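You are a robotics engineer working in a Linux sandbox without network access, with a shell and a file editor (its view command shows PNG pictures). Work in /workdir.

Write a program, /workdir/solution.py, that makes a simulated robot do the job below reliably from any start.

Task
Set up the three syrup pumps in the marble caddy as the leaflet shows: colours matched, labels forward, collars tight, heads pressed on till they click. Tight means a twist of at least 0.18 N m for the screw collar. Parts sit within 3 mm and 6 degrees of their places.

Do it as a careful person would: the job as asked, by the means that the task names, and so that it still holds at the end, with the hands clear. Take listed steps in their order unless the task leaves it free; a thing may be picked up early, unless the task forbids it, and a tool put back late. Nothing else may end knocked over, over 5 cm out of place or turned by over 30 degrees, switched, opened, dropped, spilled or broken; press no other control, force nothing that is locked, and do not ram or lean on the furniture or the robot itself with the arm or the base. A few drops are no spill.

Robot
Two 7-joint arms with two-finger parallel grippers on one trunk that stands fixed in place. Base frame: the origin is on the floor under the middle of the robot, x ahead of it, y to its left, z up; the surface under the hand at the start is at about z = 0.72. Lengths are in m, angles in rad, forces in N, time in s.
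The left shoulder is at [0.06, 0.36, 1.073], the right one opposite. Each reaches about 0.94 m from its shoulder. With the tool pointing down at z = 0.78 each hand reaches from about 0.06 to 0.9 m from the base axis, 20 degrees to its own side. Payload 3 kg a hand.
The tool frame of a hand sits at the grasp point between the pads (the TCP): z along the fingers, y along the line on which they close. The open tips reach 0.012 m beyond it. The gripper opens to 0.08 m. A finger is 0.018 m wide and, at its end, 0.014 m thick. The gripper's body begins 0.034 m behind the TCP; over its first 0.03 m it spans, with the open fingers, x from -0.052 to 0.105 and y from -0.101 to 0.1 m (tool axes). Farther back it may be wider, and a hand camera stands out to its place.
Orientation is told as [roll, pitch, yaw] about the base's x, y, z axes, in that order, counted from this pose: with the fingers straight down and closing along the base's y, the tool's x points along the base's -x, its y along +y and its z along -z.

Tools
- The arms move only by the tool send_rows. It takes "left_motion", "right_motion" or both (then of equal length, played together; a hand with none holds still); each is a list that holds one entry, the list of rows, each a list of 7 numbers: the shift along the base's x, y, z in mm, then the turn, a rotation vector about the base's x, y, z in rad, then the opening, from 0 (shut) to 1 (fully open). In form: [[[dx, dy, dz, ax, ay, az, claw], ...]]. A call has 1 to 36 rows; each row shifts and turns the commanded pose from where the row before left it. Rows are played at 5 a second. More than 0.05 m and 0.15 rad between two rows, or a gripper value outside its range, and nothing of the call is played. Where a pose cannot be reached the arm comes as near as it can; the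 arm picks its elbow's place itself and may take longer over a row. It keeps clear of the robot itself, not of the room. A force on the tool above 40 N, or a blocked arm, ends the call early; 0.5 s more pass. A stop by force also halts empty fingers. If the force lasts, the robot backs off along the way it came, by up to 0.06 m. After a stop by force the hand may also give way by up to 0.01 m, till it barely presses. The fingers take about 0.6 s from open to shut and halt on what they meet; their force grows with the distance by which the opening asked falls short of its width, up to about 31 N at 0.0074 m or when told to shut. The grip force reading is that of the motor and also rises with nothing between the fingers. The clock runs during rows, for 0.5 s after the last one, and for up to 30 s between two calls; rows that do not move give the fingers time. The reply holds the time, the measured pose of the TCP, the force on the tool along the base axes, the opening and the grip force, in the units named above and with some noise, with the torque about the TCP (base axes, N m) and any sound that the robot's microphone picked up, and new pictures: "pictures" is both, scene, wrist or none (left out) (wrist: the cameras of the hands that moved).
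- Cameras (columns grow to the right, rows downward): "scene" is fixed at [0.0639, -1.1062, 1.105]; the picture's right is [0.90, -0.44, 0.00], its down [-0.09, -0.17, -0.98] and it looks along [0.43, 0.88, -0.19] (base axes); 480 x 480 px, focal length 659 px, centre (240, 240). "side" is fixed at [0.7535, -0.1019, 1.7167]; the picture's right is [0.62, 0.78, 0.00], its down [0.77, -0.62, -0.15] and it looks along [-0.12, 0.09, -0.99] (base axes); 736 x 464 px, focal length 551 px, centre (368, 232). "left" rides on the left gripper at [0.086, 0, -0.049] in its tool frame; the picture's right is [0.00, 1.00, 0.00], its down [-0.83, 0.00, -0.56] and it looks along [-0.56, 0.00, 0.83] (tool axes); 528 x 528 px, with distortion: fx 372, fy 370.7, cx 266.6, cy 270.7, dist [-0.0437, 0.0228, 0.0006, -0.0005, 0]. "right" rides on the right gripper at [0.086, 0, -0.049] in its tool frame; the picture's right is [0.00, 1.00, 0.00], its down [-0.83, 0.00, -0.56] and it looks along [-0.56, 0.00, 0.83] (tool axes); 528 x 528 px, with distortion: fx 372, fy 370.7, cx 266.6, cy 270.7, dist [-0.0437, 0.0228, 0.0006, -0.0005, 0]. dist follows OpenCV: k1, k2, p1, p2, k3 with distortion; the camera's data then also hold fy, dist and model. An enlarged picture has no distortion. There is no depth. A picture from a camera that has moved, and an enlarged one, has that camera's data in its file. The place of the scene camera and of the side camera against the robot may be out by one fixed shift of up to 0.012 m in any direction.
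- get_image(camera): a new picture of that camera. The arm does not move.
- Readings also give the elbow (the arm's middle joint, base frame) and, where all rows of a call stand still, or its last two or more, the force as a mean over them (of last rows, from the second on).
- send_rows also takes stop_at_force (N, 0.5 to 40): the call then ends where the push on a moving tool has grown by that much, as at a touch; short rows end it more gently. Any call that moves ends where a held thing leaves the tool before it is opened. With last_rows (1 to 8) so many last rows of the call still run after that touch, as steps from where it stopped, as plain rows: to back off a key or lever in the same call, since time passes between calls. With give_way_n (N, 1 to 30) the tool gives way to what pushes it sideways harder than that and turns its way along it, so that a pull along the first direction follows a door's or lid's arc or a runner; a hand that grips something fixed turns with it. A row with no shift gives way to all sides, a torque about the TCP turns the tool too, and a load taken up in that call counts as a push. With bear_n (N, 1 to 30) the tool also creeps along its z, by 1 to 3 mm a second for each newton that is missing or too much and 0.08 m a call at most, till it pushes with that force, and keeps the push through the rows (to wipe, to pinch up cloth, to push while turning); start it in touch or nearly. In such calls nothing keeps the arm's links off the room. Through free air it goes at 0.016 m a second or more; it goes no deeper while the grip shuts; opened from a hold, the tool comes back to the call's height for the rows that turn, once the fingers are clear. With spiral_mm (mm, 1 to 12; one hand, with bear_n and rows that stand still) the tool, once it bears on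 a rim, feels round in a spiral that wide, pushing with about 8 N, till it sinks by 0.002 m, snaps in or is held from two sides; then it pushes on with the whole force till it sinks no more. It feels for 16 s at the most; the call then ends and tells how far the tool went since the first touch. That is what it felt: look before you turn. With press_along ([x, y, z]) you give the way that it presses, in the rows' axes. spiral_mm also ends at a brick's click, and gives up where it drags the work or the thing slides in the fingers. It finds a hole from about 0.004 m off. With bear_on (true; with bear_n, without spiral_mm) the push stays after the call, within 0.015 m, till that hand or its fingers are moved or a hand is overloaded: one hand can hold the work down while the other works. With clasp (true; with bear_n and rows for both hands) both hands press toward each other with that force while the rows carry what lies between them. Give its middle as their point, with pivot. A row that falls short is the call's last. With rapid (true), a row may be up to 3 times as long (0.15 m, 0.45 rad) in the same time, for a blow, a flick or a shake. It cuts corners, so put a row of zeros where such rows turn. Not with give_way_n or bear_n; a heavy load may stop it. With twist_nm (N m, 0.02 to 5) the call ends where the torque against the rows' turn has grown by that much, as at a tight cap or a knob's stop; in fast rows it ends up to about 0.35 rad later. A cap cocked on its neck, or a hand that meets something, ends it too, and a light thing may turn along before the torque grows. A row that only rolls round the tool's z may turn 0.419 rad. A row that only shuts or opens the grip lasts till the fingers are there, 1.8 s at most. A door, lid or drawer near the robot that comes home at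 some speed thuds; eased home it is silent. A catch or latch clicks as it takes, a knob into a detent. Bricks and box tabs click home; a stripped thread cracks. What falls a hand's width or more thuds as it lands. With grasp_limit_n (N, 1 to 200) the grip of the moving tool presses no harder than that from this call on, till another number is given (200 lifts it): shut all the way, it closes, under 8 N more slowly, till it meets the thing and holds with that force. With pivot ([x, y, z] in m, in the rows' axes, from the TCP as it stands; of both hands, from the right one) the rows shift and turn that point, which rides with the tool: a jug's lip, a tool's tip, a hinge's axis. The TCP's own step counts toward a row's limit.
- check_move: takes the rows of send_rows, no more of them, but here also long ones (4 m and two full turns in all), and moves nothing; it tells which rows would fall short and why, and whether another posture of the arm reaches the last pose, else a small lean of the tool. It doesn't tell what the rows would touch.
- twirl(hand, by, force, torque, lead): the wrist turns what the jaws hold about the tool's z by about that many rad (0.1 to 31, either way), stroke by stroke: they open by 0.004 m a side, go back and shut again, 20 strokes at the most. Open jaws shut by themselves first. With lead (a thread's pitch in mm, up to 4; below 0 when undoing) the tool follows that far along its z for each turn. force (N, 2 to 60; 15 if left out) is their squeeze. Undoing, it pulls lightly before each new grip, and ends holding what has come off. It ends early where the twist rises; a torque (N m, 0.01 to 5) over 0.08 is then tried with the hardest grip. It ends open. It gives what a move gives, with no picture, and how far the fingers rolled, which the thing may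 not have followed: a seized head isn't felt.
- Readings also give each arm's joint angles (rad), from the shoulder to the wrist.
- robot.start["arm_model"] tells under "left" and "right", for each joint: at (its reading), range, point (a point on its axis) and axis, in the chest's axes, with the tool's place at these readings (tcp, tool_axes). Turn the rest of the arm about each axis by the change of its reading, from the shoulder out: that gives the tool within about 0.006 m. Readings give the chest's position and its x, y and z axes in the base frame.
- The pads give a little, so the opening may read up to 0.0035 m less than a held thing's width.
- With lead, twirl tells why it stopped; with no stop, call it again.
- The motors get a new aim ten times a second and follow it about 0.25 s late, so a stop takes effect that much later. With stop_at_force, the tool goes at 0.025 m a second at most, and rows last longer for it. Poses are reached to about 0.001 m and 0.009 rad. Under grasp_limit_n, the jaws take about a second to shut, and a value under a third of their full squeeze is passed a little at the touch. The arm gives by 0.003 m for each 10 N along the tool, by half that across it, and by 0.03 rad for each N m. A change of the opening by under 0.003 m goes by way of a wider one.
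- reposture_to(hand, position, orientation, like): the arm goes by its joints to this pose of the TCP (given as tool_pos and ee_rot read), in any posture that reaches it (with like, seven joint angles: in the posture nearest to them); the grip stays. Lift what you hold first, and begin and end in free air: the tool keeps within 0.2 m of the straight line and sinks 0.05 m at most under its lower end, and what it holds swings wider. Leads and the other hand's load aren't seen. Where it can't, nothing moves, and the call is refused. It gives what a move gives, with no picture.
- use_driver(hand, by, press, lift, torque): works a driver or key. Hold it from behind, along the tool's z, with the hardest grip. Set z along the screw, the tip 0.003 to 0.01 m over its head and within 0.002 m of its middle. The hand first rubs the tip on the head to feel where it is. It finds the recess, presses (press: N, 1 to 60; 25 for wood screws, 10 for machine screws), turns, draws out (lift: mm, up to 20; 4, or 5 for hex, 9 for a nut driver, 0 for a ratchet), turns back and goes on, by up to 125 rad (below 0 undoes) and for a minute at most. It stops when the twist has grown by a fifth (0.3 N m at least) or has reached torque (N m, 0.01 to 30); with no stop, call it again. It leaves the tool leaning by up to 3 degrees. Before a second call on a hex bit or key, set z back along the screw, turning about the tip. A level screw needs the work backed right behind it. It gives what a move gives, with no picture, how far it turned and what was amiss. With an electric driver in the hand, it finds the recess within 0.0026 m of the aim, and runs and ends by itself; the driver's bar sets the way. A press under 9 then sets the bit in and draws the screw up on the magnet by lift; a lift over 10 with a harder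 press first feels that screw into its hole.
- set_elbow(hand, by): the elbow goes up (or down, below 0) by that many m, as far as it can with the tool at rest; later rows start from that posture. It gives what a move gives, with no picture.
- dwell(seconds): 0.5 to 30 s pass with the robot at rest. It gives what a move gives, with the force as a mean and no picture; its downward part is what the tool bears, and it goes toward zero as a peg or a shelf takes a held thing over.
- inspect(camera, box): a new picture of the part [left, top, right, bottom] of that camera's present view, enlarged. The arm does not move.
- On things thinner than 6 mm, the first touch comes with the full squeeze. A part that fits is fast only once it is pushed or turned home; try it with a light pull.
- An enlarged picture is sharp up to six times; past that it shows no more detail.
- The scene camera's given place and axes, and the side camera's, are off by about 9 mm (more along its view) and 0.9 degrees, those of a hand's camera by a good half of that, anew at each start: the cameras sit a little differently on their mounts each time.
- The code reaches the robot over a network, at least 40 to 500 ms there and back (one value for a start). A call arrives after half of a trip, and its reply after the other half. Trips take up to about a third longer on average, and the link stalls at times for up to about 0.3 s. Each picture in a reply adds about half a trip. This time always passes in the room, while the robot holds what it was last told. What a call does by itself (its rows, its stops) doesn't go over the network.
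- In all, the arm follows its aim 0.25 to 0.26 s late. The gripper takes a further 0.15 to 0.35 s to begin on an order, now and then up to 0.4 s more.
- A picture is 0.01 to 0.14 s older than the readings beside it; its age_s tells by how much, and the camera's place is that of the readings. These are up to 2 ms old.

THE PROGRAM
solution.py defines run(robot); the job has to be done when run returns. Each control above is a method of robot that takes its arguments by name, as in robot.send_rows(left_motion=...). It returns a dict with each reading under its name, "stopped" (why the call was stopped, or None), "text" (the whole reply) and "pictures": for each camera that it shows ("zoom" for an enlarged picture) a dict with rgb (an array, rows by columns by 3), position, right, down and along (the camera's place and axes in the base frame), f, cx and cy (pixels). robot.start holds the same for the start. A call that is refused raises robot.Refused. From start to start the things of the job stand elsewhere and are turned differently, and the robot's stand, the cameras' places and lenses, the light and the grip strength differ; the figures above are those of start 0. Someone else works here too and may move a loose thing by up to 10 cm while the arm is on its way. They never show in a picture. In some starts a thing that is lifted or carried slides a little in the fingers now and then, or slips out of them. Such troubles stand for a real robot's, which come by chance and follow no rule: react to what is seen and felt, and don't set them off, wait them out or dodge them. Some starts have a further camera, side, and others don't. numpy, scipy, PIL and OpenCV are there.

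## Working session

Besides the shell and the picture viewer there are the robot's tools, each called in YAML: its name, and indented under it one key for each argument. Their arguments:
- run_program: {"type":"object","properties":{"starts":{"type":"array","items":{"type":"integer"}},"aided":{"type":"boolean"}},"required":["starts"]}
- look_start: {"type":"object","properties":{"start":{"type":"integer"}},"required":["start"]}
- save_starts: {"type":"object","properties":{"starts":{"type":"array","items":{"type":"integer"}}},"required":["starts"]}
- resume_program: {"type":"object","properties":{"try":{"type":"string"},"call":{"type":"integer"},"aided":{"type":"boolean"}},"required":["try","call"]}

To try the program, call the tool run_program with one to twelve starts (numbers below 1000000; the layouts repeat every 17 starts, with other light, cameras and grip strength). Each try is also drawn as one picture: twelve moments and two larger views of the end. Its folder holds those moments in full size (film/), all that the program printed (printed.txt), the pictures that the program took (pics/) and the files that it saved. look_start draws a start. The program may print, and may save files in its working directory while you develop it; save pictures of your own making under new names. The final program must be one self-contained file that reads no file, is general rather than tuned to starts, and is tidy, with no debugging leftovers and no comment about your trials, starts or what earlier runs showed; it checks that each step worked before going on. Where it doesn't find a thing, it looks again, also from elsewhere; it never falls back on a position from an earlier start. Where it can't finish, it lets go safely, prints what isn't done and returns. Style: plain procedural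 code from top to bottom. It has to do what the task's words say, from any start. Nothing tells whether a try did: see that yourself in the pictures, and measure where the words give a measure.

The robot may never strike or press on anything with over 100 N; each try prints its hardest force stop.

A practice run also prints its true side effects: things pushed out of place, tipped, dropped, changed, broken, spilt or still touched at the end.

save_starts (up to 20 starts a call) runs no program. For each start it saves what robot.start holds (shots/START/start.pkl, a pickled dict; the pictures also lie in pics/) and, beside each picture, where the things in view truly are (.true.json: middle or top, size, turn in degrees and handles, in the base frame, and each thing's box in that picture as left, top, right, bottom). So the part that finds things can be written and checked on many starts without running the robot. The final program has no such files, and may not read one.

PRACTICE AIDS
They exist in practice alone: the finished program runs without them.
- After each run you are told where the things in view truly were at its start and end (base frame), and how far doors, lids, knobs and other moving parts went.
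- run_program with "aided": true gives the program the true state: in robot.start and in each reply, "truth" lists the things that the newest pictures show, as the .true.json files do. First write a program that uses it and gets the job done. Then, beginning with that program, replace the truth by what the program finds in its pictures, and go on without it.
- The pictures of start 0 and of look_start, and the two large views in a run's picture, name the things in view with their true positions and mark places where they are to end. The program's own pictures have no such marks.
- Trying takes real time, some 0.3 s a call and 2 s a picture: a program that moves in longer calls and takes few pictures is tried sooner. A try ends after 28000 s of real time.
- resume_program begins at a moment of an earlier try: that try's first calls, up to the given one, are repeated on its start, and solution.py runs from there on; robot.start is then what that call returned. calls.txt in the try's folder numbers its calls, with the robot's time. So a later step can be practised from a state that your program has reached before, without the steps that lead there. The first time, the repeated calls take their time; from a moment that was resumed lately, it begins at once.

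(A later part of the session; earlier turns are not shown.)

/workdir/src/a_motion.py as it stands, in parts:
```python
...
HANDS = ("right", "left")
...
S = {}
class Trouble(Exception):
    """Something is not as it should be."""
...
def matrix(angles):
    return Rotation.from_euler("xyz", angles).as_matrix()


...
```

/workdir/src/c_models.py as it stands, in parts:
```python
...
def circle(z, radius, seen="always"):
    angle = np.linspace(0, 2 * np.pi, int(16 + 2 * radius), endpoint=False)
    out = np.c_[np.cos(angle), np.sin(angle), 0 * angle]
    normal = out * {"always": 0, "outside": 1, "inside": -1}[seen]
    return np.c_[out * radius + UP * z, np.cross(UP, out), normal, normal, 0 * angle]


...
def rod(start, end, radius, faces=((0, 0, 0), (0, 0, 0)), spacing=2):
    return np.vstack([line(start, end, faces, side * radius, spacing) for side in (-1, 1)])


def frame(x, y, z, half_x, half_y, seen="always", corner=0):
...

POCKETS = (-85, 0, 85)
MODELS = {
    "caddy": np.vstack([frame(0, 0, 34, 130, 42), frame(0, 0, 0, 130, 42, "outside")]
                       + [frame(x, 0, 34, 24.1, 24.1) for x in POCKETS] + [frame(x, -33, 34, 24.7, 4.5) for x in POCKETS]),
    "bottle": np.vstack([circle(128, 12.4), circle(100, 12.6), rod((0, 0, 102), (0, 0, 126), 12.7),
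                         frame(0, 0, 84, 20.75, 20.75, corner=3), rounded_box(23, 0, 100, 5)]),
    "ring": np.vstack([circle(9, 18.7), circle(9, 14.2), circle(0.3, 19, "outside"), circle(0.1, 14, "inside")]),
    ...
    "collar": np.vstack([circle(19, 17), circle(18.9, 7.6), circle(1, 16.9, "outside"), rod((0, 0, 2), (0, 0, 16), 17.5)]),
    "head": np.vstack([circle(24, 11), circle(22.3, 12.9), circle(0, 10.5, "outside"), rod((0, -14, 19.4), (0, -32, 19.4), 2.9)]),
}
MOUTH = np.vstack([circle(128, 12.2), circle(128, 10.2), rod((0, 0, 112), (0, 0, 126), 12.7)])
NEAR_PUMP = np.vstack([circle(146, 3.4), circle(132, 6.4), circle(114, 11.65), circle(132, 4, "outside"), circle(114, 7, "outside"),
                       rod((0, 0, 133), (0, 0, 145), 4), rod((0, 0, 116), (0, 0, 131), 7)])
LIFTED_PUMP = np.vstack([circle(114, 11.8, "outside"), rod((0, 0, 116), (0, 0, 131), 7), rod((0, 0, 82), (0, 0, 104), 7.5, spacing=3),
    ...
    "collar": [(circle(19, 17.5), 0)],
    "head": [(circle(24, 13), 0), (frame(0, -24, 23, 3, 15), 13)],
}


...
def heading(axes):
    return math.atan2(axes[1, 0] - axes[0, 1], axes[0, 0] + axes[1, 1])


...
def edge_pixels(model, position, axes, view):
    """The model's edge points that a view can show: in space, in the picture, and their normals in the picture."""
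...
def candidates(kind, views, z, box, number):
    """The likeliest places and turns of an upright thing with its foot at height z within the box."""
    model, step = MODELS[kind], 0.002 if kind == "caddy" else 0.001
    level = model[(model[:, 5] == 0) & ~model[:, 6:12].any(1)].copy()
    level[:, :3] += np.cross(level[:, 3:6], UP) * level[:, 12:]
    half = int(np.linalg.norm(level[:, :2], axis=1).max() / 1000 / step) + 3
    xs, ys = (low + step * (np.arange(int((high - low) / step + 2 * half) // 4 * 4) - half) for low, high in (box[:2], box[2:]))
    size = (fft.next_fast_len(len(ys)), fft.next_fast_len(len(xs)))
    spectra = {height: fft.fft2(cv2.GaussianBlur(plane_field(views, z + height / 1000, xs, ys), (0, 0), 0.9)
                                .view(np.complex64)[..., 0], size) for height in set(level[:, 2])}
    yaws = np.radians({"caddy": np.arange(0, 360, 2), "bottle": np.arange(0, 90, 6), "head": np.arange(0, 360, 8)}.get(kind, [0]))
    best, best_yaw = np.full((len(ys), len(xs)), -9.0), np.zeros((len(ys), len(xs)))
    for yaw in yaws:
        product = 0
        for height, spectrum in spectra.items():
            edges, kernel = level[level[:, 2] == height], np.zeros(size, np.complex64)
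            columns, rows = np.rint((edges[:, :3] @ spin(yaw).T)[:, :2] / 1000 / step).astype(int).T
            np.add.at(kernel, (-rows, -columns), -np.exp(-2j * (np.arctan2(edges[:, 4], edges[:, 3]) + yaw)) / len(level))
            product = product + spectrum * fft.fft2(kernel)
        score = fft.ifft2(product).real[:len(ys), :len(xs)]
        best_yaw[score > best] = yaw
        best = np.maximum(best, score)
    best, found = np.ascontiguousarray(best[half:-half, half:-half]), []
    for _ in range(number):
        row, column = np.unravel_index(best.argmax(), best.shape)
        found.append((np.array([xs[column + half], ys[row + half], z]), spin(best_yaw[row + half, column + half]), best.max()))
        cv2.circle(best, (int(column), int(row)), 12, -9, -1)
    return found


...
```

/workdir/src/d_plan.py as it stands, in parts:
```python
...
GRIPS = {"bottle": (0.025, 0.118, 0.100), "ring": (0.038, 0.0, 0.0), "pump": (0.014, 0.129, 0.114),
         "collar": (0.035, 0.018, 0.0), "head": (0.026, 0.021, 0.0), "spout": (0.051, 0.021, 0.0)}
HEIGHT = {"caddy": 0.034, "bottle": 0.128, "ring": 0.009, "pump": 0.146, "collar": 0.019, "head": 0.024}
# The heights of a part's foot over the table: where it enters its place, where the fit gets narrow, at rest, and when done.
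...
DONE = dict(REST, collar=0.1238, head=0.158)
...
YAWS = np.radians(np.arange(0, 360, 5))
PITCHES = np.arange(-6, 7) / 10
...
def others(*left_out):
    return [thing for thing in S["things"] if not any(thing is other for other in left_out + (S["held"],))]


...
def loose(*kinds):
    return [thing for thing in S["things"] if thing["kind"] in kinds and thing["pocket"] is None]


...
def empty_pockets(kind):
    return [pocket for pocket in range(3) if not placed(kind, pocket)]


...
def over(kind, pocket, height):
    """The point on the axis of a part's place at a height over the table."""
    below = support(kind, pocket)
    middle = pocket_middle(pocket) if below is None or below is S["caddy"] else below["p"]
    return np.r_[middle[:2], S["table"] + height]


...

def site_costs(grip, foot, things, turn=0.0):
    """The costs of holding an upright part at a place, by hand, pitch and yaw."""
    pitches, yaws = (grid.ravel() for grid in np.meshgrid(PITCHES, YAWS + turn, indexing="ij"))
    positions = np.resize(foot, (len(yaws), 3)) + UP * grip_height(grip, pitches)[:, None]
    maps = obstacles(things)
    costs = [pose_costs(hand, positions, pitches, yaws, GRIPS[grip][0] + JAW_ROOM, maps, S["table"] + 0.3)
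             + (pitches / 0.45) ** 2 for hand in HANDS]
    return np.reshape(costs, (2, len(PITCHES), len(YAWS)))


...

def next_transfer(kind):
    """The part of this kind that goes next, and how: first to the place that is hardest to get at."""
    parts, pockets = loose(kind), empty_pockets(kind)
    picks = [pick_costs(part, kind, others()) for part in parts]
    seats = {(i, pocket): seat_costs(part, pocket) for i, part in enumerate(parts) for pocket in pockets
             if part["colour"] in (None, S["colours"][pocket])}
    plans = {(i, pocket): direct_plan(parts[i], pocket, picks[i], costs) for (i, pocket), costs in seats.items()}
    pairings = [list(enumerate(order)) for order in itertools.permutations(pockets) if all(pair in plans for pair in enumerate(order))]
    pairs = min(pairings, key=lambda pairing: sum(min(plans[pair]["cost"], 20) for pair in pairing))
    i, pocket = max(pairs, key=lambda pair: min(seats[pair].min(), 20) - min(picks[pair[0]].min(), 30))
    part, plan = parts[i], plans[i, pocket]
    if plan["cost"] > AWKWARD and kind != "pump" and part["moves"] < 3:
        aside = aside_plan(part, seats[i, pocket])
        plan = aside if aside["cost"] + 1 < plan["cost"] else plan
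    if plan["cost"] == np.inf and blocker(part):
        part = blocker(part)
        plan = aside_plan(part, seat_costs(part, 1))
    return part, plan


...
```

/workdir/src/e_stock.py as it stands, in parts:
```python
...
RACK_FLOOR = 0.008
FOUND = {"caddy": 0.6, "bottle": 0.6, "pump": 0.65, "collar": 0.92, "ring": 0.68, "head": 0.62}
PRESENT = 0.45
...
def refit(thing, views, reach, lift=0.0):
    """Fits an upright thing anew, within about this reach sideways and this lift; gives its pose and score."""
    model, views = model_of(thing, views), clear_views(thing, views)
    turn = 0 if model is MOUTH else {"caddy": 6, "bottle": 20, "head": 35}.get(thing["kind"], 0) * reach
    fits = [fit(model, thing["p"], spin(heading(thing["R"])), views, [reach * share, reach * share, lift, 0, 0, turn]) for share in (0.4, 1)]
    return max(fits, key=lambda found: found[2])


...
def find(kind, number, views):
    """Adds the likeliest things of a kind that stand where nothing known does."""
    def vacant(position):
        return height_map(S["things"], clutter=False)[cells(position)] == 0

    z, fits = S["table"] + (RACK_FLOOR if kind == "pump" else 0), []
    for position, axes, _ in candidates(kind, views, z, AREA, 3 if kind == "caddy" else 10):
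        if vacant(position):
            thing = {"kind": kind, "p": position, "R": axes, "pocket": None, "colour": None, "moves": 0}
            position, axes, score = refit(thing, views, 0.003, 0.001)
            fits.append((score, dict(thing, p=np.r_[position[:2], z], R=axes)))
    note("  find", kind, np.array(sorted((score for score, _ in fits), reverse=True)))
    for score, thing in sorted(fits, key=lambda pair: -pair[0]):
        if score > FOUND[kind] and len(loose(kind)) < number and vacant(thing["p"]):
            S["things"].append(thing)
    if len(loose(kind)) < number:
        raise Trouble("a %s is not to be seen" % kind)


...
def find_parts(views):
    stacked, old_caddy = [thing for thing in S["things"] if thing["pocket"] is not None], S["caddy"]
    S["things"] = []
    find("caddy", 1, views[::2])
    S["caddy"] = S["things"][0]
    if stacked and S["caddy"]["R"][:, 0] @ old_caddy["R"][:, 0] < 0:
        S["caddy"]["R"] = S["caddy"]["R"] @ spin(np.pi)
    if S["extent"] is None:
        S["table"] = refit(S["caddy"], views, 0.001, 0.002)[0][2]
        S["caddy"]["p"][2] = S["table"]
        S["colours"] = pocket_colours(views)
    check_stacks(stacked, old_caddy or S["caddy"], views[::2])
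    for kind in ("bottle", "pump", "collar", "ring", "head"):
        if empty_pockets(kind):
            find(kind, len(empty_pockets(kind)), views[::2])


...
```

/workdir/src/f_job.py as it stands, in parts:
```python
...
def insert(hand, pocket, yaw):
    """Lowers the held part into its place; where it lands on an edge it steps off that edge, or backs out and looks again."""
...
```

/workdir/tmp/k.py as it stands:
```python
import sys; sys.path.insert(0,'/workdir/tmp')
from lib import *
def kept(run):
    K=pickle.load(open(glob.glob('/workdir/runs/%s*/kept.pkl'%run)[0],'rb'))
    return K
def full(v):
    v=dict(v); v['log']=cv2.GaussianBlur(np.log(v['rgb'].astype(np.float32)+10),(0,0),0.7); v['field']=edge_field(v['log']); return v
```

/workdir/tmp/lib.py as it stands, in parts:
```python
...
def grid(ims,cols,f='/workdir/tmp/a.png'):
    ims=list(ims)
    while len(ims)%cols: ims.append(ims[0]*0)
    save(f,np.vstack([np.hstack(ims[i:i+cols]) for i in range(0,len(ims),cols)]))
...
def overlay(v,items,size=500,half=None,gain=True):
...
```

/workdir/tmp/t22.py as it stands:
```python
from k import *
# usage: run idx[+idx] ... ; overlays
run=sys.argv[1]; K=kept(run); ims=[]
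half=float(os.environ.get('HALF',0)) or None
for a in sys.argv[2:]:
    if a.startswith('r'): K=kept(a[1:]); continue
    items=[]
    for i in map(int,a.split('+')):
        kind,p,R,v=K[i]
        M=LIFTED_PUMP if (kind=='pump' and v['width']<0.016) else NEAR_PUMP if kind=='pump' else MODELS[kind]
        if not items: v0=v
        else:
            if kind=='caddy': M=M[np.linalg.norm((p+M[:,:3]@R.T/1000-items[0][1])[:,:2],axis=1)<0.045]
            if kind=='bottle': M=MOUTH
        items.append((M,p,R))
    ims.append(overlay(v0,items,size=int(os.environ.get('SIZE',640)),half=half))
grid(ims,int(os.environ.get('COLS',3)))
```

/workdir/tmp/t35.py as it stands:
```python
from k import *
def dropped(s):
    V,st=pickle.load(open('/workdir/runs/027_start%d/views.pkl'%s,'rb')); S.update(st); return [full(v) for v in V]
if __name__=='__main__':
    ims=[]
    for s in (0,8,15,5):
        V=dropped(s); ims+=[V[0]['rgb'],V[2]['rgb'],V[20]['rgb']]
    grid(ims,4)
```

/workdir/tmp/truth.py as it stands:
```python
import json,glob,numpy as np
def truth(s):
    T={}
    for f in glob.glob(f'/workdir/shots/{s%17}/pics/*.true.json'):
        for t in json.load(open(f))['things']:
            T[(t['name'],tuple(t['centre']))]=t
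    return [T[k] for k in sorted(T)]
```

resume_program:
  try: "026_start55"
  call: 671

```text
start 55: the program ran to its end; ended at 1710 s after 157 calls; force stops 0; side effects: none; picture: runs/028_start55/film.png
truly, at the start (base frame, m): marble syrup caddy middle [0.625, -0.029, 0.737], turned -86.0 degrees; square chocolate bottle middle [0.765, -0.02, 0.784], turned -161.0 degrees; brown neck ring middle [0.698, 0.16, 0.724], turned 26.0 degrees; syrup pump middle [0.574, 0.256, 0.801], turned -92.0 degrees; square caramel bottle middle [0.499, 0.109, 0.784], turned -166.0 degrees; orange neck ring middle [0.454, -0.025, 0.724], turned -110.0 degrees; syrup pump middle [0.639, 0.254, 0.801], turned -92.0 degrees; square vanilla bottle middle [0.727, 0.056, 0.784], turned -68.0 degrees; yellow neck ring middle [0.539, -0.23, 0.724], turned -33.0 degrees; syrup pump middle [0.704, 0.252, 0.801], turned -92.0 degrees; screw collar middle [0.467, -0.25, 0.729], turned 36.0 degrees; pump head middle [0.821, -0.229, 0.732], turned 72.0 degrees; screw collar middle [0.638, -0.205, 0.729], turned -67.0 degrees; pump head middle [0.773, -0.093, 0.732], turned -61.0 degrees; screw collar middle [0.706, -0.211, 0.729], turned 89.0 degrees; pump head middle [0.688, -0.311, 0.732], turned 124.0 degrees
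truly, at the end (base frame, m): marble syrup caddy middle [0.625, -0.029, 0.737], turned -86.0 degrees; square chocolate bottle middle [0.62, 0.056, 0.794], turned -88.0 degrees; brown neck ring middle [0.62, 0.055, 0.834], turned -130.0 degrees; syrup pump middle [0.62, 0.055, 0.819], turned -144.0 degrees; square caramel bottle middle [0.625, -0.029, 0.794], turned -88.0 degrees; orange neck ring middle [0.625, -0.029, 0.834], turned -119.0 degrees; syrup pump middle [0.626, -0.029, 0.819], turned -51.0 degrees; square vanilla bottle middle [0.631, -0.114, 0.794], turned -88.0 degrees; yellow neck ring middle [0.631, -0.115, 0.834], turned -24.0 degrees; syrup pump middle [0.631, -0.114, 0.819], turned -148.0 degrees; screw collar middle [0.631, -0.114, 0.853], turned 34.0 degrees; pump head middle [0.607, 0.055, 0.89], turned -87.0 degrees; screw collar middle [0.625, -0.029, 0.857], turned -52.0 degrees; pump head middle [0.613, -0.03, 0.89], turned -86.0 degrees; screw collar middle [0.62, 0.056, 0.853], turned 149.0 degrees; pump head middle [0.618, -0.115, 0.89], turned -86.0 degrees
```

```bash
cd /workdir; cut -c1-170 runs/028_start55/out.txt | grep -v travel; cat runs/028_start55/calls.txt | sed -n '610,675p' | cut -c1-200 | head -70
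```

```text
1381    0 transfer a head [0.41  0.042 0.72 ] {'cost': -0.37, 'hand': 'right', 'pitch': 0.0, 'grip': 'head', 'pick_yaw': 1.31, 'place_yaw': None, 'pocket': 1}
1398    2   confirm a head 1.18 1.18 [0.409 0.042 0.72 ] shift [-0.515  0.253  0.   ] -1.5 #0
1402    3   confirm a head 1.28 1.23 [0.409 0.042 0.72 ] shift [-0.031  0.049  0.   ] 0.4 #1
1406    7   down [-0.115 -0.472  0.603] [-0.5, 0.2, -0.7]
1408    8   shut 0.0251 26.4
1416   12   hold -0.5 0.94 0.94 0.0246 #2
1416   12   confirm the caramel collar 0.81 0.81 [ 0.626 -0.029  0.844] shift [1.476 1.055 0.   ] 0.0 #3
1419   13   hold -0.5 1.01 1.01 0.0246 #4
1419   13   confirm the caramel collar 0.82 0.75 [ 0.626 -0.029  0.844] shift [0.054 0.021 0.   ] 0.0 #5
1426   19   insert [0. 0.] [-0.078  0.45 ]
1426   19   left 7.7
1427   20   hold -0.5 0.94 0.94 0.0246 #6
1427   20   left 7.7
1432   24   edge [-0.401 -1.306  0.   ] [-1.125 -1.275  5.45 ]
1432   24   left 0.1
1437   26   confirm the caramel head 1.21 1.21 [ 0.626 -0.029  0.883] shift [-1.284 -0.29   0.   ] 1.6 #7
1437   26   placed [-0.826  0.083] 1.9
1442   29   confirm the caramel head 1.07 1.07 [ 0.626 -0.029  0.883] shift [ 0.046 -0.179  0.   ] -0.7 #8
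1452   35   shut 0.0246 25.9
1453   36   turned -1.0 None
1455   37     reply: None snap
1455   37   press 17 snap z 178.4 [-2.8, -2.2, 18.3]
1461   40   seated 1.00 [0.122 0.268 0.62 ]
1461   40   confirm the caramel head 0.99 0.99 [ 0.626 -0.028  0.878] shift [0.548 0.345 0.   ] 0.2 #9
1461   40   askew 0.4
1461   40 transfer a head [ 0.809 -0.224  0.72 ] {'cost': 4.03, 'hand': 'right', 'pitch': -0.1, 'grip': 'head', 'pick_yaw': 0.0, 'place_yaw': None, 'pocket': 0}
1476   42   confirm a head 1.25 1.25 [ 0.809 -0.224  0.72 ] shift [ 0.245 -0.142  0.   ] 1.9 #10
1480   43   confirm a head 1.18 1.02 [ 0.81  -0.224  0.72 ] shift [0.467 0.083 0.   ] -0.1 #11
1488   50   down [-0.312 -0.777  0.403] [-0.3, -0.8, -1.2]
1490   51   shut 0.0246 25.9
1505   56   hold -0.5 0.97 0.97 0.0246 #12
1505   56   confirm the chocolate collar 1.11 1.11 [0.62  0.055 0.844] shift [0.63  0.776 0.   ] 0.0 #13
1508   57   hold -0.5 0.97 0.97 0.0246 #14
1508   57   confirm the chocolate collar 1.17 1.10 [0.62  0.056 0.844] shift [-0.009  0.11   0.   ] 0.0 #15
1522   69   insert [0. 0.] [0.182 0.196]
1522   69   left 7.9
1523   70   hold -1.0 0.90 0.90 0.0246 #16
1523   70   left 7.9
1528   74   edge [ 2.528 -0.357  0.   ] [-1.125 -1.15   5.35 ]
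1528   74   left 0.1
1533   76   confirm the chocolate head 1.23 1.23 [0.62  0.055 0.883] shift [-0.587 -1.535  0.   ] 0.1 #17
1533   76   placed [-0.246 -0.614] 0.1
1541   78   straighten [0.506, 0.012, 0.133, 1.979, -0.003, 1.147, 0.555] None
1545   80   confirm the chocolate head 1.08 1.08 [0.62  0.056 0.883] shift [0.118 0.986 0.   ] 0.7 #18
1555   86   shut 0.0246 26.2
1555   87   turned -0.9 None
1558   88     reply: None snap
1558   88   press 17 snap z 180.0 [-3.2, -2.6, 17.1]
1564   91   seated 1.06 [ 0.134 -0.162 -0.649]
1564   91   confirm the chocolate head 1.04 1.04 [0.62  0.056 0.878] shift [-0.241 -0.163  0.   ] -0.3 #19
1564   91   askew -0.4
1564   91 transfer a head [ 0.677 -0.319  0.72 ] {'cost': 8.02, 'hand': 'right', 'pitch': -0.4, 'grip': 'head', 'pick_yaw': 4.71, 'place_yaw': 5.59, 'spot': [0.46, -0.21,
1579   93   confirm a head 1.16 1.16 [ 0.678 -0.319  0.72 ] shift [0.509 0.077 0.   ] -0.1 #20
1582   94   confirm a head 1.14 0.99 [ 0.678 -0.319  0.72 ] shift [ 0.126 -0.074  0.   ] 0.5 #21
1588   99   down [ 0.208 -0.003 -0.697] [-0.3, 0.1, 0.0]
1590  100   shut 0.0249 26.4
1603  105   hold -0.5 0.97 0.97 0.0249 #22
1607  108   set down [-0.395 -0.113 -0.011]
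1612  110   confirm a head 1.28 1.28 [ 0.459 -0.208  0.72 ] shift [-0.239  0.293  0.   ] 2.9 #23
1612  110 transfer a head [ 0.459 -0.208  0.72 ] {'cost': -0.35, 'hand': 'right', 'pitch': 0.0, 'grip': 'head', 'pick_yaw': 1.05, 'place_yaw': None, 'pocket': 2}
1622  112   straighten [0.55, 0.014, -0.188, 1.976, 0.003, 1.152, -0.684] None
1628  114   confirm a head 1.23 1.23 [ 0.459 -0.208  0.72 ] shift [-0.513  0.427  0.   ] -2.8 #24
1632  115   confirm a head 1.33 1.24 [ 0.459 -0.208  0.72 ] shift [0.118 0.33  0.   ] 0.2 #25
1637  119   down [ 0.029 -0.469 -0.297] [0.1, -0.2, 0.1]
1638  120   shut 0.0247 26.1
1649  124   hold -0.5 0.92 0.92 0.0247 #26
1649  124   confirm the vanilla collar 0.76 0.76 [ 0.631 -0.115  0.844] shift [-0.427 -0.131  0.   ] 0.0 #27
1652  125   hold -0.5 0.91 0.91 0.0247 #28
1652  125   confirm the vanilla collar 0.83 0.80 [ 0.631 -0.115  0.844] shift [-0.018  0.003  0.   ] 0.0 #29
1662  134   insert [0. 0.] [-0.381  0.309]
1662  134   left 7.5
1663  135   hold -0.5 0.96 0.96 0.0247 #30
1663  135   left 7.6
1668  139   edge [ 1.544 -1.661  0.   ] [-1.175  1.125  4.8  ]
1668  139   left -0.2
1673  141   confirm the vanilla head 1.24 1.24 [ 0.63  -0.114  0.883] shift [-0.269 -0.014  0.   ] -0.5 #31
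1673  141   placed [-0.557  0.202] -0.6
1684  144   confirm the vanilla head 1.14 1.14 [ 0.631 -0.114  0.883] shift [0.785 0.733 0.   ] -0.0 #32
1693  150   shut 0.0247 25.7
1694  151   turned 0.7 None
1696  152     reply: None snap
1696  152   press 17 snap z 179.3 [-2.7, -1.8, 16.2]
1702  155   seated 1.12 [ 0.328 -0.085 -0.167]
1702  155   confirm the vanilla head 1.13 1.13 [ 0.631 -0.114  0.878] shift [ 0.366 -0.068  0.   ] 0.1 #33
1702  155   askew 0.2
1710  157 END real 1459 s cpu 26 15 done
610 1247.6 s dwell
611 1248.7 s dwell
612 1249.8 s dwell
613 1251.1 s send_rows
614 1252.3 s send_rows
615 1253.5 s send_rows
616 1254.8 s send_rows
617 1256.0 s send_rows
618 1257.3 s send_rows
619 1258.5 s send_rows
620 1259.7 s send_rows
621 1261.0 s send_rows
622 1262.2 s send_rows
623 1263.4 s send_rows
624 1264.2 s send_rows
625 1265.3 s send_rows
626 1266.4 s send_rows
627 1267.2 s send_rows
628 1268.8 s send_rows
629 1272.3 s send_rows
630 1273.6 s send_rows
631 1278.0 s send_rows
632 1279.5 s send_rows
633 1281.2 s send_rows
634 1282.9 s send_rows
635 1284.5 s send_rows
636 1286.1 s send_rows
637 1287.9 s send_rows
638 1292.2 s send_rows
639 1294.2 s send_rows
640 1298.0 s send_rows
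641 1299.6 s send_rows
642 1303.8 s send_rows
643 1305.9 s send_rows
644 1309.7 s send_rows
645 1311.0 s send_rows
646 1312.6 s send_rows
647 1316.8 s send_rows
648 1318.9 s send_rows
649 1322.7 s send_rows
650 1324.5 s send_rows
651 1328.8 s send_rows
652 1330.9 s send_rows
653 1334.7 s send_rows
654 1336.4 s send_rows
655 1340.6 s send_rows
656 1342.2 s send_rows
657 1346.0 s send_rows
658 1347.3 s send_rows
659 1348.9 s send_rows
660 1353.1 s send_rows
661 1355.2 s send_rows
662 1359.0 s send_rows
663 1360.7 s send_rows
664 1364.9 s send_rows
665 1366.5 s send_rows
666 1367.3 s send_rows
667 1368.6 s send_rows
668 1370.2 s send_rows
669 1376.2 s send_rows
670 1377.8 s send_rows
671 1381.2 s send_rows
672 1392.4 s send_rows
673 1397.5 s send_rows
674 1401.5 s send_rows
675 1402.9 s send_rows
```

```bash
cd /workdir && cat > tmp/stat.py <<'E'
import sys,glob,re,collections,numpy as np
np.set_printoptions(precision=2,suppress=True,linewidth=220)
C=collections.defaultdict(list); T=[]; F=collections.defaultdict(list); H=[]; I=collections.defaultdict(list); SE=[]; A=[]
for pat in sys.argv[1:]:
  for f in sorted(glob.glob('/workdir/runs/%s*/out.txt'%pat)):
    L=open(f).read().splitlines(); tag=f.split('start')[1].split('/')[0]; kind=None; n=0
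    for i,l in enumerate(L):
        m=re.search(r'confirm .*?(caddy|bottle|ring|pump|collar|head) (\S+) (\S+) .*#(\d+)',l)
        if m: C[m[1]].append((min(float(m[2]),float(m[3])),tag+'#'+m[4]))
        m=re.search(r'hold \S+ (\S+) .*#(\d+)',l)
        if m: C['hold '+kind].append((float(m[1]),tag+'#'+m[2]))
        m=re.search(r'transfer .*?(bottle|ring|pump|collar|head)',l)
        if m: kind=m[1]; n=0
        if '  insert' in l: n+=1
        if '  placed' in l: I[kind].append(n)
        m=re.search(r'  seated (\S+) \[(.*)\]',l)
        if m:
            SE.append((float(m[1]),float(m[2].split()[2])))
            m=re.search(r'stroke (\S+)',L[i-1])
            if m: T.append(float(m[1]))
        m=re.search(r'askew (\S+)',l)
        if m: A.append(float(m[1]))
        m=re.search(r'find (\w+) \[(.*)\]',l)
        if m and int(l.split()[1])<70:
            v=list(map(float,m[2].split())); k=1 if m[1]=='caddy' else 3; F[m[1]].append((v[k-1],v[k] if len(v)>k else 0))
for k in C: print(k,len(C[k]),sorted(C[k])[:6])
print('turned',np.sort(T))
for k in F: a=np.array(F[k]); print('find',k,np.sort(a[:,0])[:3],np.sort(a[:,1])[-3:])
for k in I: print('taps',k,np.bincount(I[k]))
SE=np.array(SE); print('seated',np.sort(SE[:,0])[:4],np.sort(SE[:,1])[[0,1,-2,-1]]); print('askew',np.sort(A))
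E
python tmp/stat.py 024 026
```

```text
bottle 329 [(0.36, '53#48'), (0.53, '53#41'), (0.57, '52#60'), (0.62, '55#50'), (0.64, '51#27'), (0.64, '54#31')]
hold bottle 103 [(0.55, '54#6'), (0.55, '54#8'), (0.56, '54#20'), (0.57, '52#36'), (0.58, '54#22'), (0.6, '56#13')]
collar 318 [(0.04, '54#91'), (0.07, '62#92'), (0.72, '56#99'), (0.72, '62#114'), (0.74, '53#126'), (0.74, '54#106')]
hold collar 113 [(0.73, '62#100'), (0.75, '55#79'), (0.8, '50#83'), (0.8, '52#105'), (0.81, '57#99'), (0.82, '57#109')]
caddy 85 [(0.81, '54#23'), (0.88, '48#27'), (0.89, '49#17'), (0.89, '62#27'), (0.91, '49#19'), (0.92, '55#26')]
ring 140 [(0.73, '56#45'), (0.73, '59#27'), (0.73, '59#34'), (0.73, '61#53'), (0.75, '78#45'), (0.77, '52#68')]
hold ring 90 [(0.84, '54#37'), (0.86, '54#35'), (0.88, '54#30'), (0.88, '57#6'), (0.89, '54#28'), (0.94, '56#41')]
pump 208 [(0.62, '54#77'), (0.65, '51#44'), (0.66, '54#52'), (0.66, '56#89'), (0.67, '55#65'), (0.68, '54#86')]
hold pump 84 [(0.79, '57#80'), (0.8, '48#68'), (0.83, '55#68'), (0.84, '48#54'), (0.84, '54#53'), (0.85, '59#46')]
head 147 [(0.14, '48#109'), (0.95, '49#108'), (0.97, '51#108'), (0.98, '52#135'), (0.98, '62#5'), (0.99, '49#106')]
hold head 94 [(0.71, '62#106'), (0.75, '62#122'), (0.79, '62#124'), (0.83, '62#108'), (0.84, '51#109'), (0.86, '51#111')]
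turned [12.77 12.81 12.84 12.85 12.85 12.85 12.86 12.86 12.87 12.87 12.87 12.87 12.88 12.88 12.88 12.88 12.88 12.88 12.89 12.89 12.89 12.89 12.89 12.89 12.89 12.9  12.9  12.9  12.9  12.9  12.91 12.91 12.92 12.92 12.95 12.95
 12.99 12.99 12.99 13.01 13.01]
find caddy [1.38 1.39 1.39] [1.   1.02 1.07]
find bottle [0.89 1.01 1.01] [0.49 0.5  0.51]
find pump [0.94 0.98 1.  ] [0.54 0.64 0.65]
find collar [1.16 1.23 1.26] [0.86 0.86 0.89]
find ring [1.01 1.02 1.03] [0.92 0.93 0.94]
find head [0.96 0.99 1.01] [0.61 0.62 0.62]
taps bottle [ 0 42]
taps ring [ 0 42]
taps pump [ 0 42]
taps collar [ 0 39  2]
taps head [ 0 38]
seated [0.76 0.78 0.79 0.8 ] [-1.81 -1.18  1.61  1.65]
askew []
```

```bash
cd /workdir/tmp && export OMP_NUM_THREADS=1 OPENBLAS_NUM_THREADS=1; grep -B8 -A3 "#48$" ../runs/026_start53/out.txt | cut -c1-200; grep -B3 -A6 "#41$" ../runs/026_start53/out.txt | cut -c1-200; SIZE=500 COLS=3 HALF=110 python t22.py 026_start53 39+38 41+40 48+47 46+45 r024_start52 60+59 r026_start55 50+49
```

```text
 650  265   confirm the caramel ring 1.12 1.12 [0.787 0.251 0.72 ] shift [-0.07  -0.021  0.   ] 0.0 #43
 655  266   confirm the caramel ring 1.05 1.02 [0.788 0.251 0.72 ] shift [0.847 0.504 0.   ] 0.0 #44
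 660  270   down [ 0.374 -0.206 -0.526] [-0.2, -0.1, 0.1]
 663  271   shut 0.0368 44.5
 673  275   travel left [0.653 0.101 0.911] [ 0.     0.105 -1.222] miss [0.238 0.495 0.5  ] [ 0.     0.    -0.005] [0.246, 0.524, 0.206, 1.752, -0.215, 0.962, -0.665]
 673  275   hold -0.5 1.21 1.21 0.0368 #45
 673  275   confirm the caramel bottle 0.97 0.97 [0.653 0.101 0.73 ] shift [ 0.285 -0.194  0.   ] 0.0 #46
 676  276   hold -0.5 1.19 1.19 0.0368 #47
 676  276   confirm the caramel bottle 0.93 0.36 [0.653 0.101 0.73 ] shift [ 0.044 -0.053  0.   ] 0.0 #48
 676  276 TROUBLE the caramel bottle isn't where it was
 678  277   scene 0.0368 (array([0.652, 0.1  , 0.881]), array([ 0.   ,  0.105, -1.227])) #49
 692  281   travel left [0.788 0.252 0.753] [0.    0.105 0.267] miss [ 0.102  0.192 -0.5  ] [ 0.002 -0.002  0.003] [0.168, 1.093, -0.042, 1.161, 0.093, 0.988, 0.361]
 616  245   hold -0.5 1.27 1.27 0.037 #38
 616  245   confirm the vanilla bottle 1.32 1.32 [0.653 0.016 0.73 ] shift [-0.041 -0.267  0.   ] 0.0 #39
 619  246   hold -0.5 1.27 1.27 0.037 #40
 619  246   confirm the vanilla bottle 1.08 0.53 [0.653 0.016 0.73 ] shift [-0.007  0.013  0.   ] 0.0 #41
 636  261   insert [0. 0.] [-0.131 -0.178]
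 636  261   left -0.1
 642  263   confirm the vanilla ring 0.95 0.95 [0.653 0.015 0.83 ] shift [-0.057 -0.703  0.   ] 0.0 #42
 642  263   placed [-0.188 -0.881] 174.1 True
 642  263 transfer the caramel ring [0.787 0.251 0.72 ] {'cost': 0.89, 'hand': 'left', 'pitch': 0.1, 'grip': 'ring', 'pick_yaw': 0.26, 'place_yaw': 5.06, 'pocket': 1}
 650  265   travel left [0.787 0.251 0.819] [0.    0.1   0.262] miss [0.051 0.677 0.474] [-0.005  0.    -0.002] [0.175, 0.955, -0.052, 1.234, 0.099, 1.047, 0.349]
```

View /workdir/tmp/a.png

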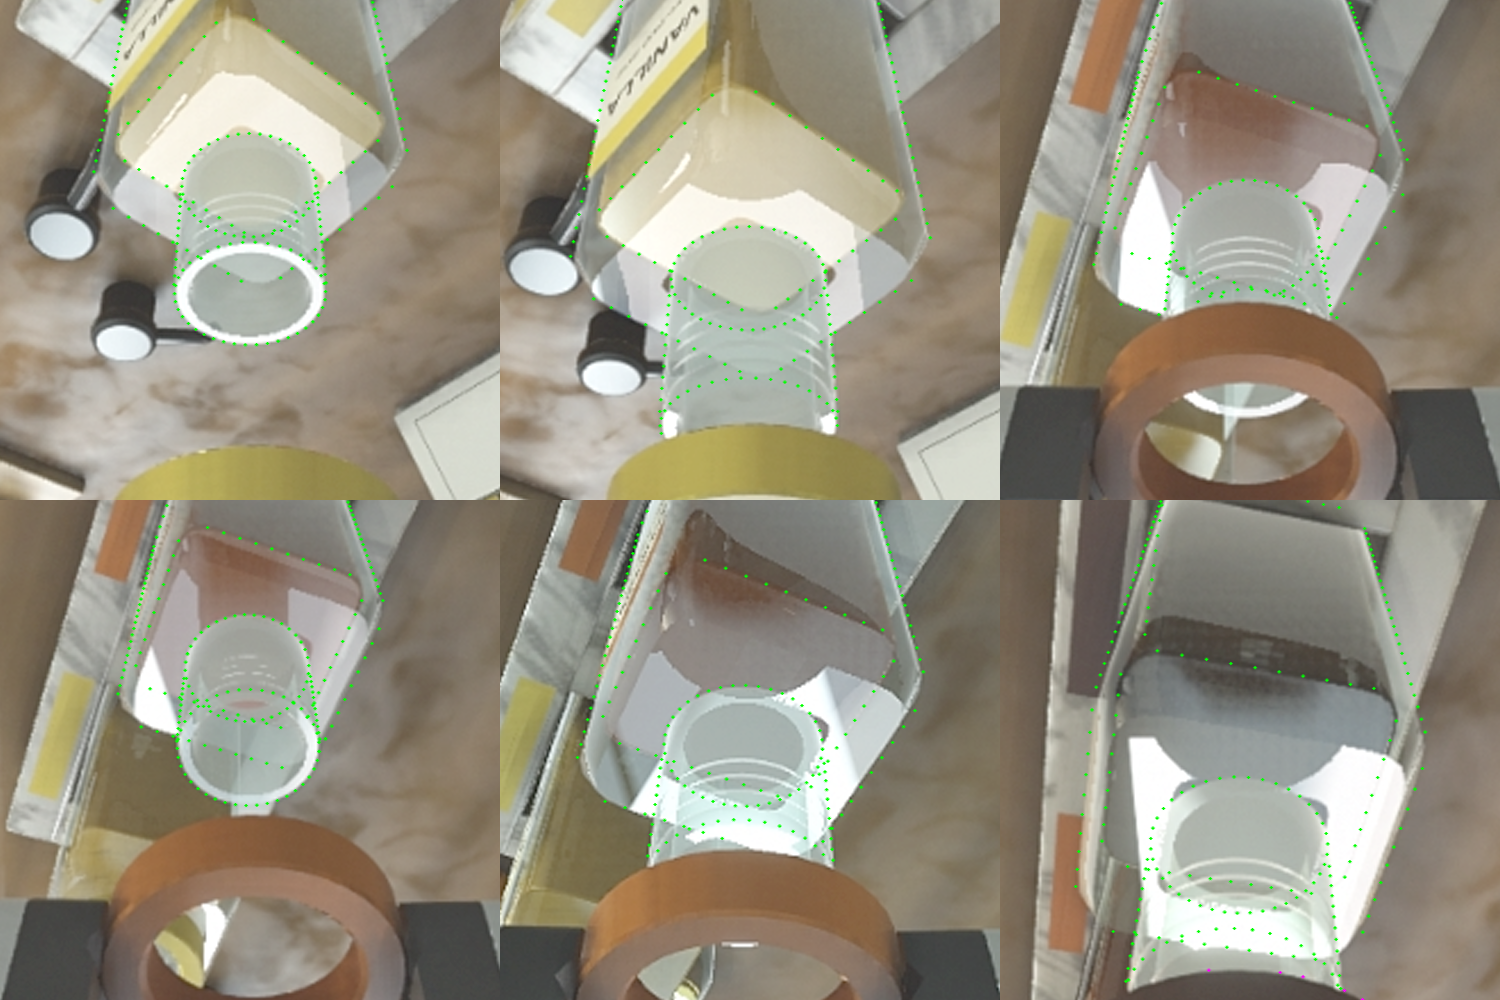

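```bash
cd /workdir && cp -r src src_v2 && cat > tmp/ed.py <<'E'
class F:
    def __init__(s,n):
        import glob; s.p=glob.glob('/workdir/src/%s*.py'%n)[0]; s.t=open(s.p).read()
    def rep(s,a,b):
        assert s.t.count(a)==1,(s.t.count(a),a); s.t=s.t.replace(a,b); return s
    def func(s,name,new):
        import re
        m=re.search(r'^def %s\(.*?(?=^\S|\Z)'%name,s.t[:],re.S|re.M); i=s.t.index('def %s('%name)
        m=re.compile(r'\n\n\n(?=\S)').search(s.t,i); j=m.start() if m else len(s.t.rstrip('\n'))
        s.t=s.t[:i]+new.strip('\n')+s.t[j:]; return s
    def save(s): open(s.p,'w').write(s.t)
E
python - <<'E'
import sys; sys.path.insert(0,'/workdir/tmp')
from ed import F
f=F('c_')
f.rep('''POCKETS = (-85, 0, 85)
''','''def laid_down(model):
    """A pump's model as it lies on its tip and its flange, with the tube toward -y."""
    turned = np.column_stack([model[:, i:i + 3] @ LYING.T for i in (0, 3, 6, 9)] + [model[:, 12]])
    turned[:, :3] += LYING_TIP
    return turned


POCKETS = (-85, 0, 85)
FALLEN = "fallen pump"
LYING, LYING_TIP = matrix([-1.485, 0, 0]), np.array([0, -130, 2.6])
''')
f.rep('''rod((0, -14, 19.4), (0, -32, 19.4), 2.9)]),
''','''rod((0, -14, 19.4), (0, -32, 19.4), 2.9)]),
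    FALLEN: laid_down(np.vstack([rod((0, 0, 2), (0, 0, 66), 2.6, spacing=3), rod((0, 0, 82), (0, 0, 108), 7.5), circle(113, 12.25, "outside"),
                                 rod((0, 0, 117), (0, 0, 131), 7), rod((0, 0, 134), (0, 0, 145), 4), circle(132, 6.6, "outside"),
                                 circle(146, 3.6, "outside")])),
''')
f.rep('''(frame(0, -24, 23, 3, 15), 13)],
''','''(frame(0, -24, 23, 3, 15), 13)],
    FALLEN: [(frame(0, -95, 12, 3, 35), 0), (frame(0, -22, 21, 7.5, 38), 0), (frame(0, -17, 25, 12.3, 2), 0)],
''')
f.rep('''    model, step = MODELS[kind], 0.002 if kind == "caddy" else 0.001
    level = model[(model[:, 5] == 0) & ~model[:, 6:12].any(1)].copy()
''','''    model, step = MODELS[kind], 0.002 if kind in ("caddy", FALLEN) else 0.001
    level = model[(abs(model[:, 5]) < 0.1) & ~model[:, 6:12].any(1)].copy()
    level[:, 2] = np.where(level[:, 5] == 0, level[:, 2], 3 * np.rint(level[:, 2] / 3))
''')
f.rep('''    yaws = np.radians({"caddy": np.arange(0, 360, 2), "bottle": np.arange(0, 90, 6), "head": np.arange(0, 360, 8)}.get(kind, [0]))
''','''    yaws = np.radians(np.arange(*{"caddy": (0, 360, 2), FALLEN: (0, 360, 2), "bottle": (0, 90, 6), "head": (0, 360, 8)}.get(kind, (1,))))
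''')
f.save()

f=F('d_')
f.rep('''"spout": (0.051, 0.021, 0.0)}''','''"spout": (0.051, 0.021, 0.0), FALLEN: (0.014, 0.014, 0.0)}''')
f.rep('''"collar": 0.019, "head": 0.024}''','''"collar": 0.019, "head": 0.024, FALLEN: 0.025}''')
f.rep('''def site_costs(grip, foot, things, turn=0.0):
    """The costs of holding an upright part at a place, by hand, pitch and yaw."""
    pitches, yaws = (grid.ravel() for grid in np.meshgrid(PITCHES, YAWS + turn, indexing="ij"))
''','''def site_costs(grip, foot, things, turn=0.0, lean=0.0):
    """The costs of holding a part at a place, by hand, pitch (with the lean added) and yaw (with the turn added)."""
    pitches, yaws = (grid.ravel() for grid in np.meshgrid(PITCHES + lean, YAWS + turn, indexing="ij"))
''')
f.rep('''def next_transfer(kind):
    """The part of this kind that goes next, and how: first to the place that is hardest to get at."""
''','''def fallen_plan(pump):
    """The best way to take a fallen pump with the hand leaning one way, and to fit it with the hand leaning the other."""
    yaw, plans = heading(pump["R"]) + np.pi / 2, []
    picks = site_costs(FALLEN, pump["p"], others(pump), yaw)[..., :1] + np.where(PITCHES < 0.15, np.inf, 0)[:, None]
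    for pocket in empty_pockets("pump"):
        total = picks + site_costs("pump", over("pump", pocket, DONE["pump"]), others(pump), lean=-math.acos(LYING[2, 2]))
        h, i, j = np.unravel_index(total.argmin(), total.shape)
        plans.append({"cost": total.min(), "hand": HANDS[h], "pitch": PITCHES[i], "grip": FALLEN, "pick_yaw": yaw,
                      "place_yaw": YAWS[j], "pocket": pocket})
    return min(plans, key=lambda plan: plan["cost"])


def next_transfer(kind):
    """The part of this kind that goes next, and how: first to the place that is hardest to get at."""
    if kind == "pump" and loose(FALLEN):
        return loose(FALLEN)[0], fallen_plan(loose(FALLEN)[0])
''')
f.save()

f=F('e_')
f.rep('''"ring": 0.68, "head": 0.62}''','''"ring": 0.68, "head": 0.62, FALLEN: 0.6}''')
f.rep('''{"caddy": 6, "bottle": 20, "head": 35}''','''{"caddy": 6, "bottle": 20, "head": 35, FALLEN: 12}''')
f.rep('''    """Adds the likeliest things of a kind that stand where nothing known does."""''','''    """Adds the likeliest things of a kind that stand where nothing known does; gives how many are still missing."""''')
f.rep('''    if len(loose(kind)) < number:
        raise Trouble("a %s is not to be seen" % kind)
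''','''    return number - len(loose(kind))
''')
f.rep('''    find("caddy", 1, views[::2])
''','''    if find("caddy", 1, views[::2]):
        raise Trouble("the caddy is not to be seen")
''')
f.rep('''        if empty_pockets(kind):
            find(kind, len(empty_pockets(kind)), views[::2])
''','''        missing = len(empty_pockets(kind)) and find(kind, len(empty_pockets(kind)), views[::2])
        if missing and (kind != "pump" or find(FALLEN, missing, views[::2])):
            raise Trouble("a %s is not to be seen" % kind)
''')
f.save()
E
cd tmp; export OMP_NUM_THREADS=1 OPENBLAS_NUM_THREADS=1; cat > t41.py <<'E'
from t35 import *
import lib
TR={0:[(0.36,0.13),(0.525,-0.299),(0.562,0.034)],8:[(0.399,-0.295),(0.496,0.029)],15:[(0.323,0.225),(0.55,0.003),(0.341,0.07)],5:[(0.525,-0.129),(0.398,0.081),(0.495,-0.333)]}
ims=[]
for s in map(int,sys.argv[1:]):
    V=dropped(s); S['reply']={'t':0}; S['things']=[S['caddy']]; t0=time.time()
    find('bottle',3,V[::2]); n=find('pump',3,V[::2]); t0=time.time(); print(s,n,find(FALLEN,n,V[::2]),'%.0f s'%(time.time()-t0))
    for t in loose(FALLEN):
        mid=t['p']-t['R'][:,1]*0.057; print('   ',mid*1000,'%.0f'%np.degrees(heading(t['R'])),min(np.linalg.norm(mid[:2]-q) for q in TR[s])*1000)
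        v=max(V,key=lambda v:len(edge_pixels(MODELS[FALLEN],t['p'],t['R'],v)[0])-300*np.linalg.norm(v['p']-mid))
        ims.append(overlay(v,[(MODELS[FALLEN],t['p'],t['R'])],400))
grid(ims,3,'/workdir/tmp/%s.png'%('a' if sys.argv[1]=='0' else 'b'))
E
python t41.py 0 8 > o1.txt 2>&1 & python t41.py 15 5 > o2.txt 2>&1; wait; cat o1.txt o2.txt
```

```text
  find bottle [1.31 1.19 1.17 0.4  0.32 0.29 0.27 0.26 0.21 0.18]
  find pump [0.46 0.32 0.31 0.28 0.27 0.25 0.24]
  find fallen pump [1.36 1.22 0.63 0.6  0.59 0.55 0.53 0.53 0.53]
0 3 0 26 s
    [359.14 129.64 719.85] 135 0.9280128795649706
    [ 525.95 -299.52  719.85] -79 1.0799584362837658
    [856.46 -96.99 719.85] 0 322.28190847338084
  find bottle [1.1  1.07 1.01 0.39 0.31 0.27 0.24 0.23 0.22 0.21]
  find pump [1.08 0.47 0.32 0.29 0.28]
  find fallen pump [1.28 1.27 0.58 0.58 0.56 0.56 0.56 0.56 0.55 0.51]
8 2 0 25 s
    [496.21  29.67 719.65] -106 0.7015437129930198
    [ 400.1  -295.29  719.65] 118 1.1382225884014736
  find bottle [1.07 1.03 1.   0.32 0.28 0.27 0.26 0.22 0.17 0.17]
  find pump [0.34 0.29 0.29 0.29 0.27 0.27 0.26]
  find fallen pump [1.31 1.23 0.64 0.62 0.61 0.6  0.59 0.58 0.56 0.55]
15 3 0 26 s
    [322.72 224.86 720.1 ] 44 0.31058788752743116
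    [341.    68.66 720.1 ] 115 1.3388267317385465
    [ 700.17 -350.42  720.1 ] 86 384.0031831055717
  find bottle [1.23 1.12 1.09 0.41 0.37 0.35 0.3  0.27 0.23 0.19]
  find pump [0.41 0.41 0.4  0.36 0.34 0.33 0.3 ]
  find fallen pump [1.39 1.37 1.27 0.64 0.63 0.62 0.62]
5 3 0 22 s
    [398.36  81.94 720.52] -8 1.0056233944381512
    [ 495.15 -332.8   720.52] 154 0.2460037886125718
    [ 525.25 -130.11  720.52] -89 1.141547893352301
```

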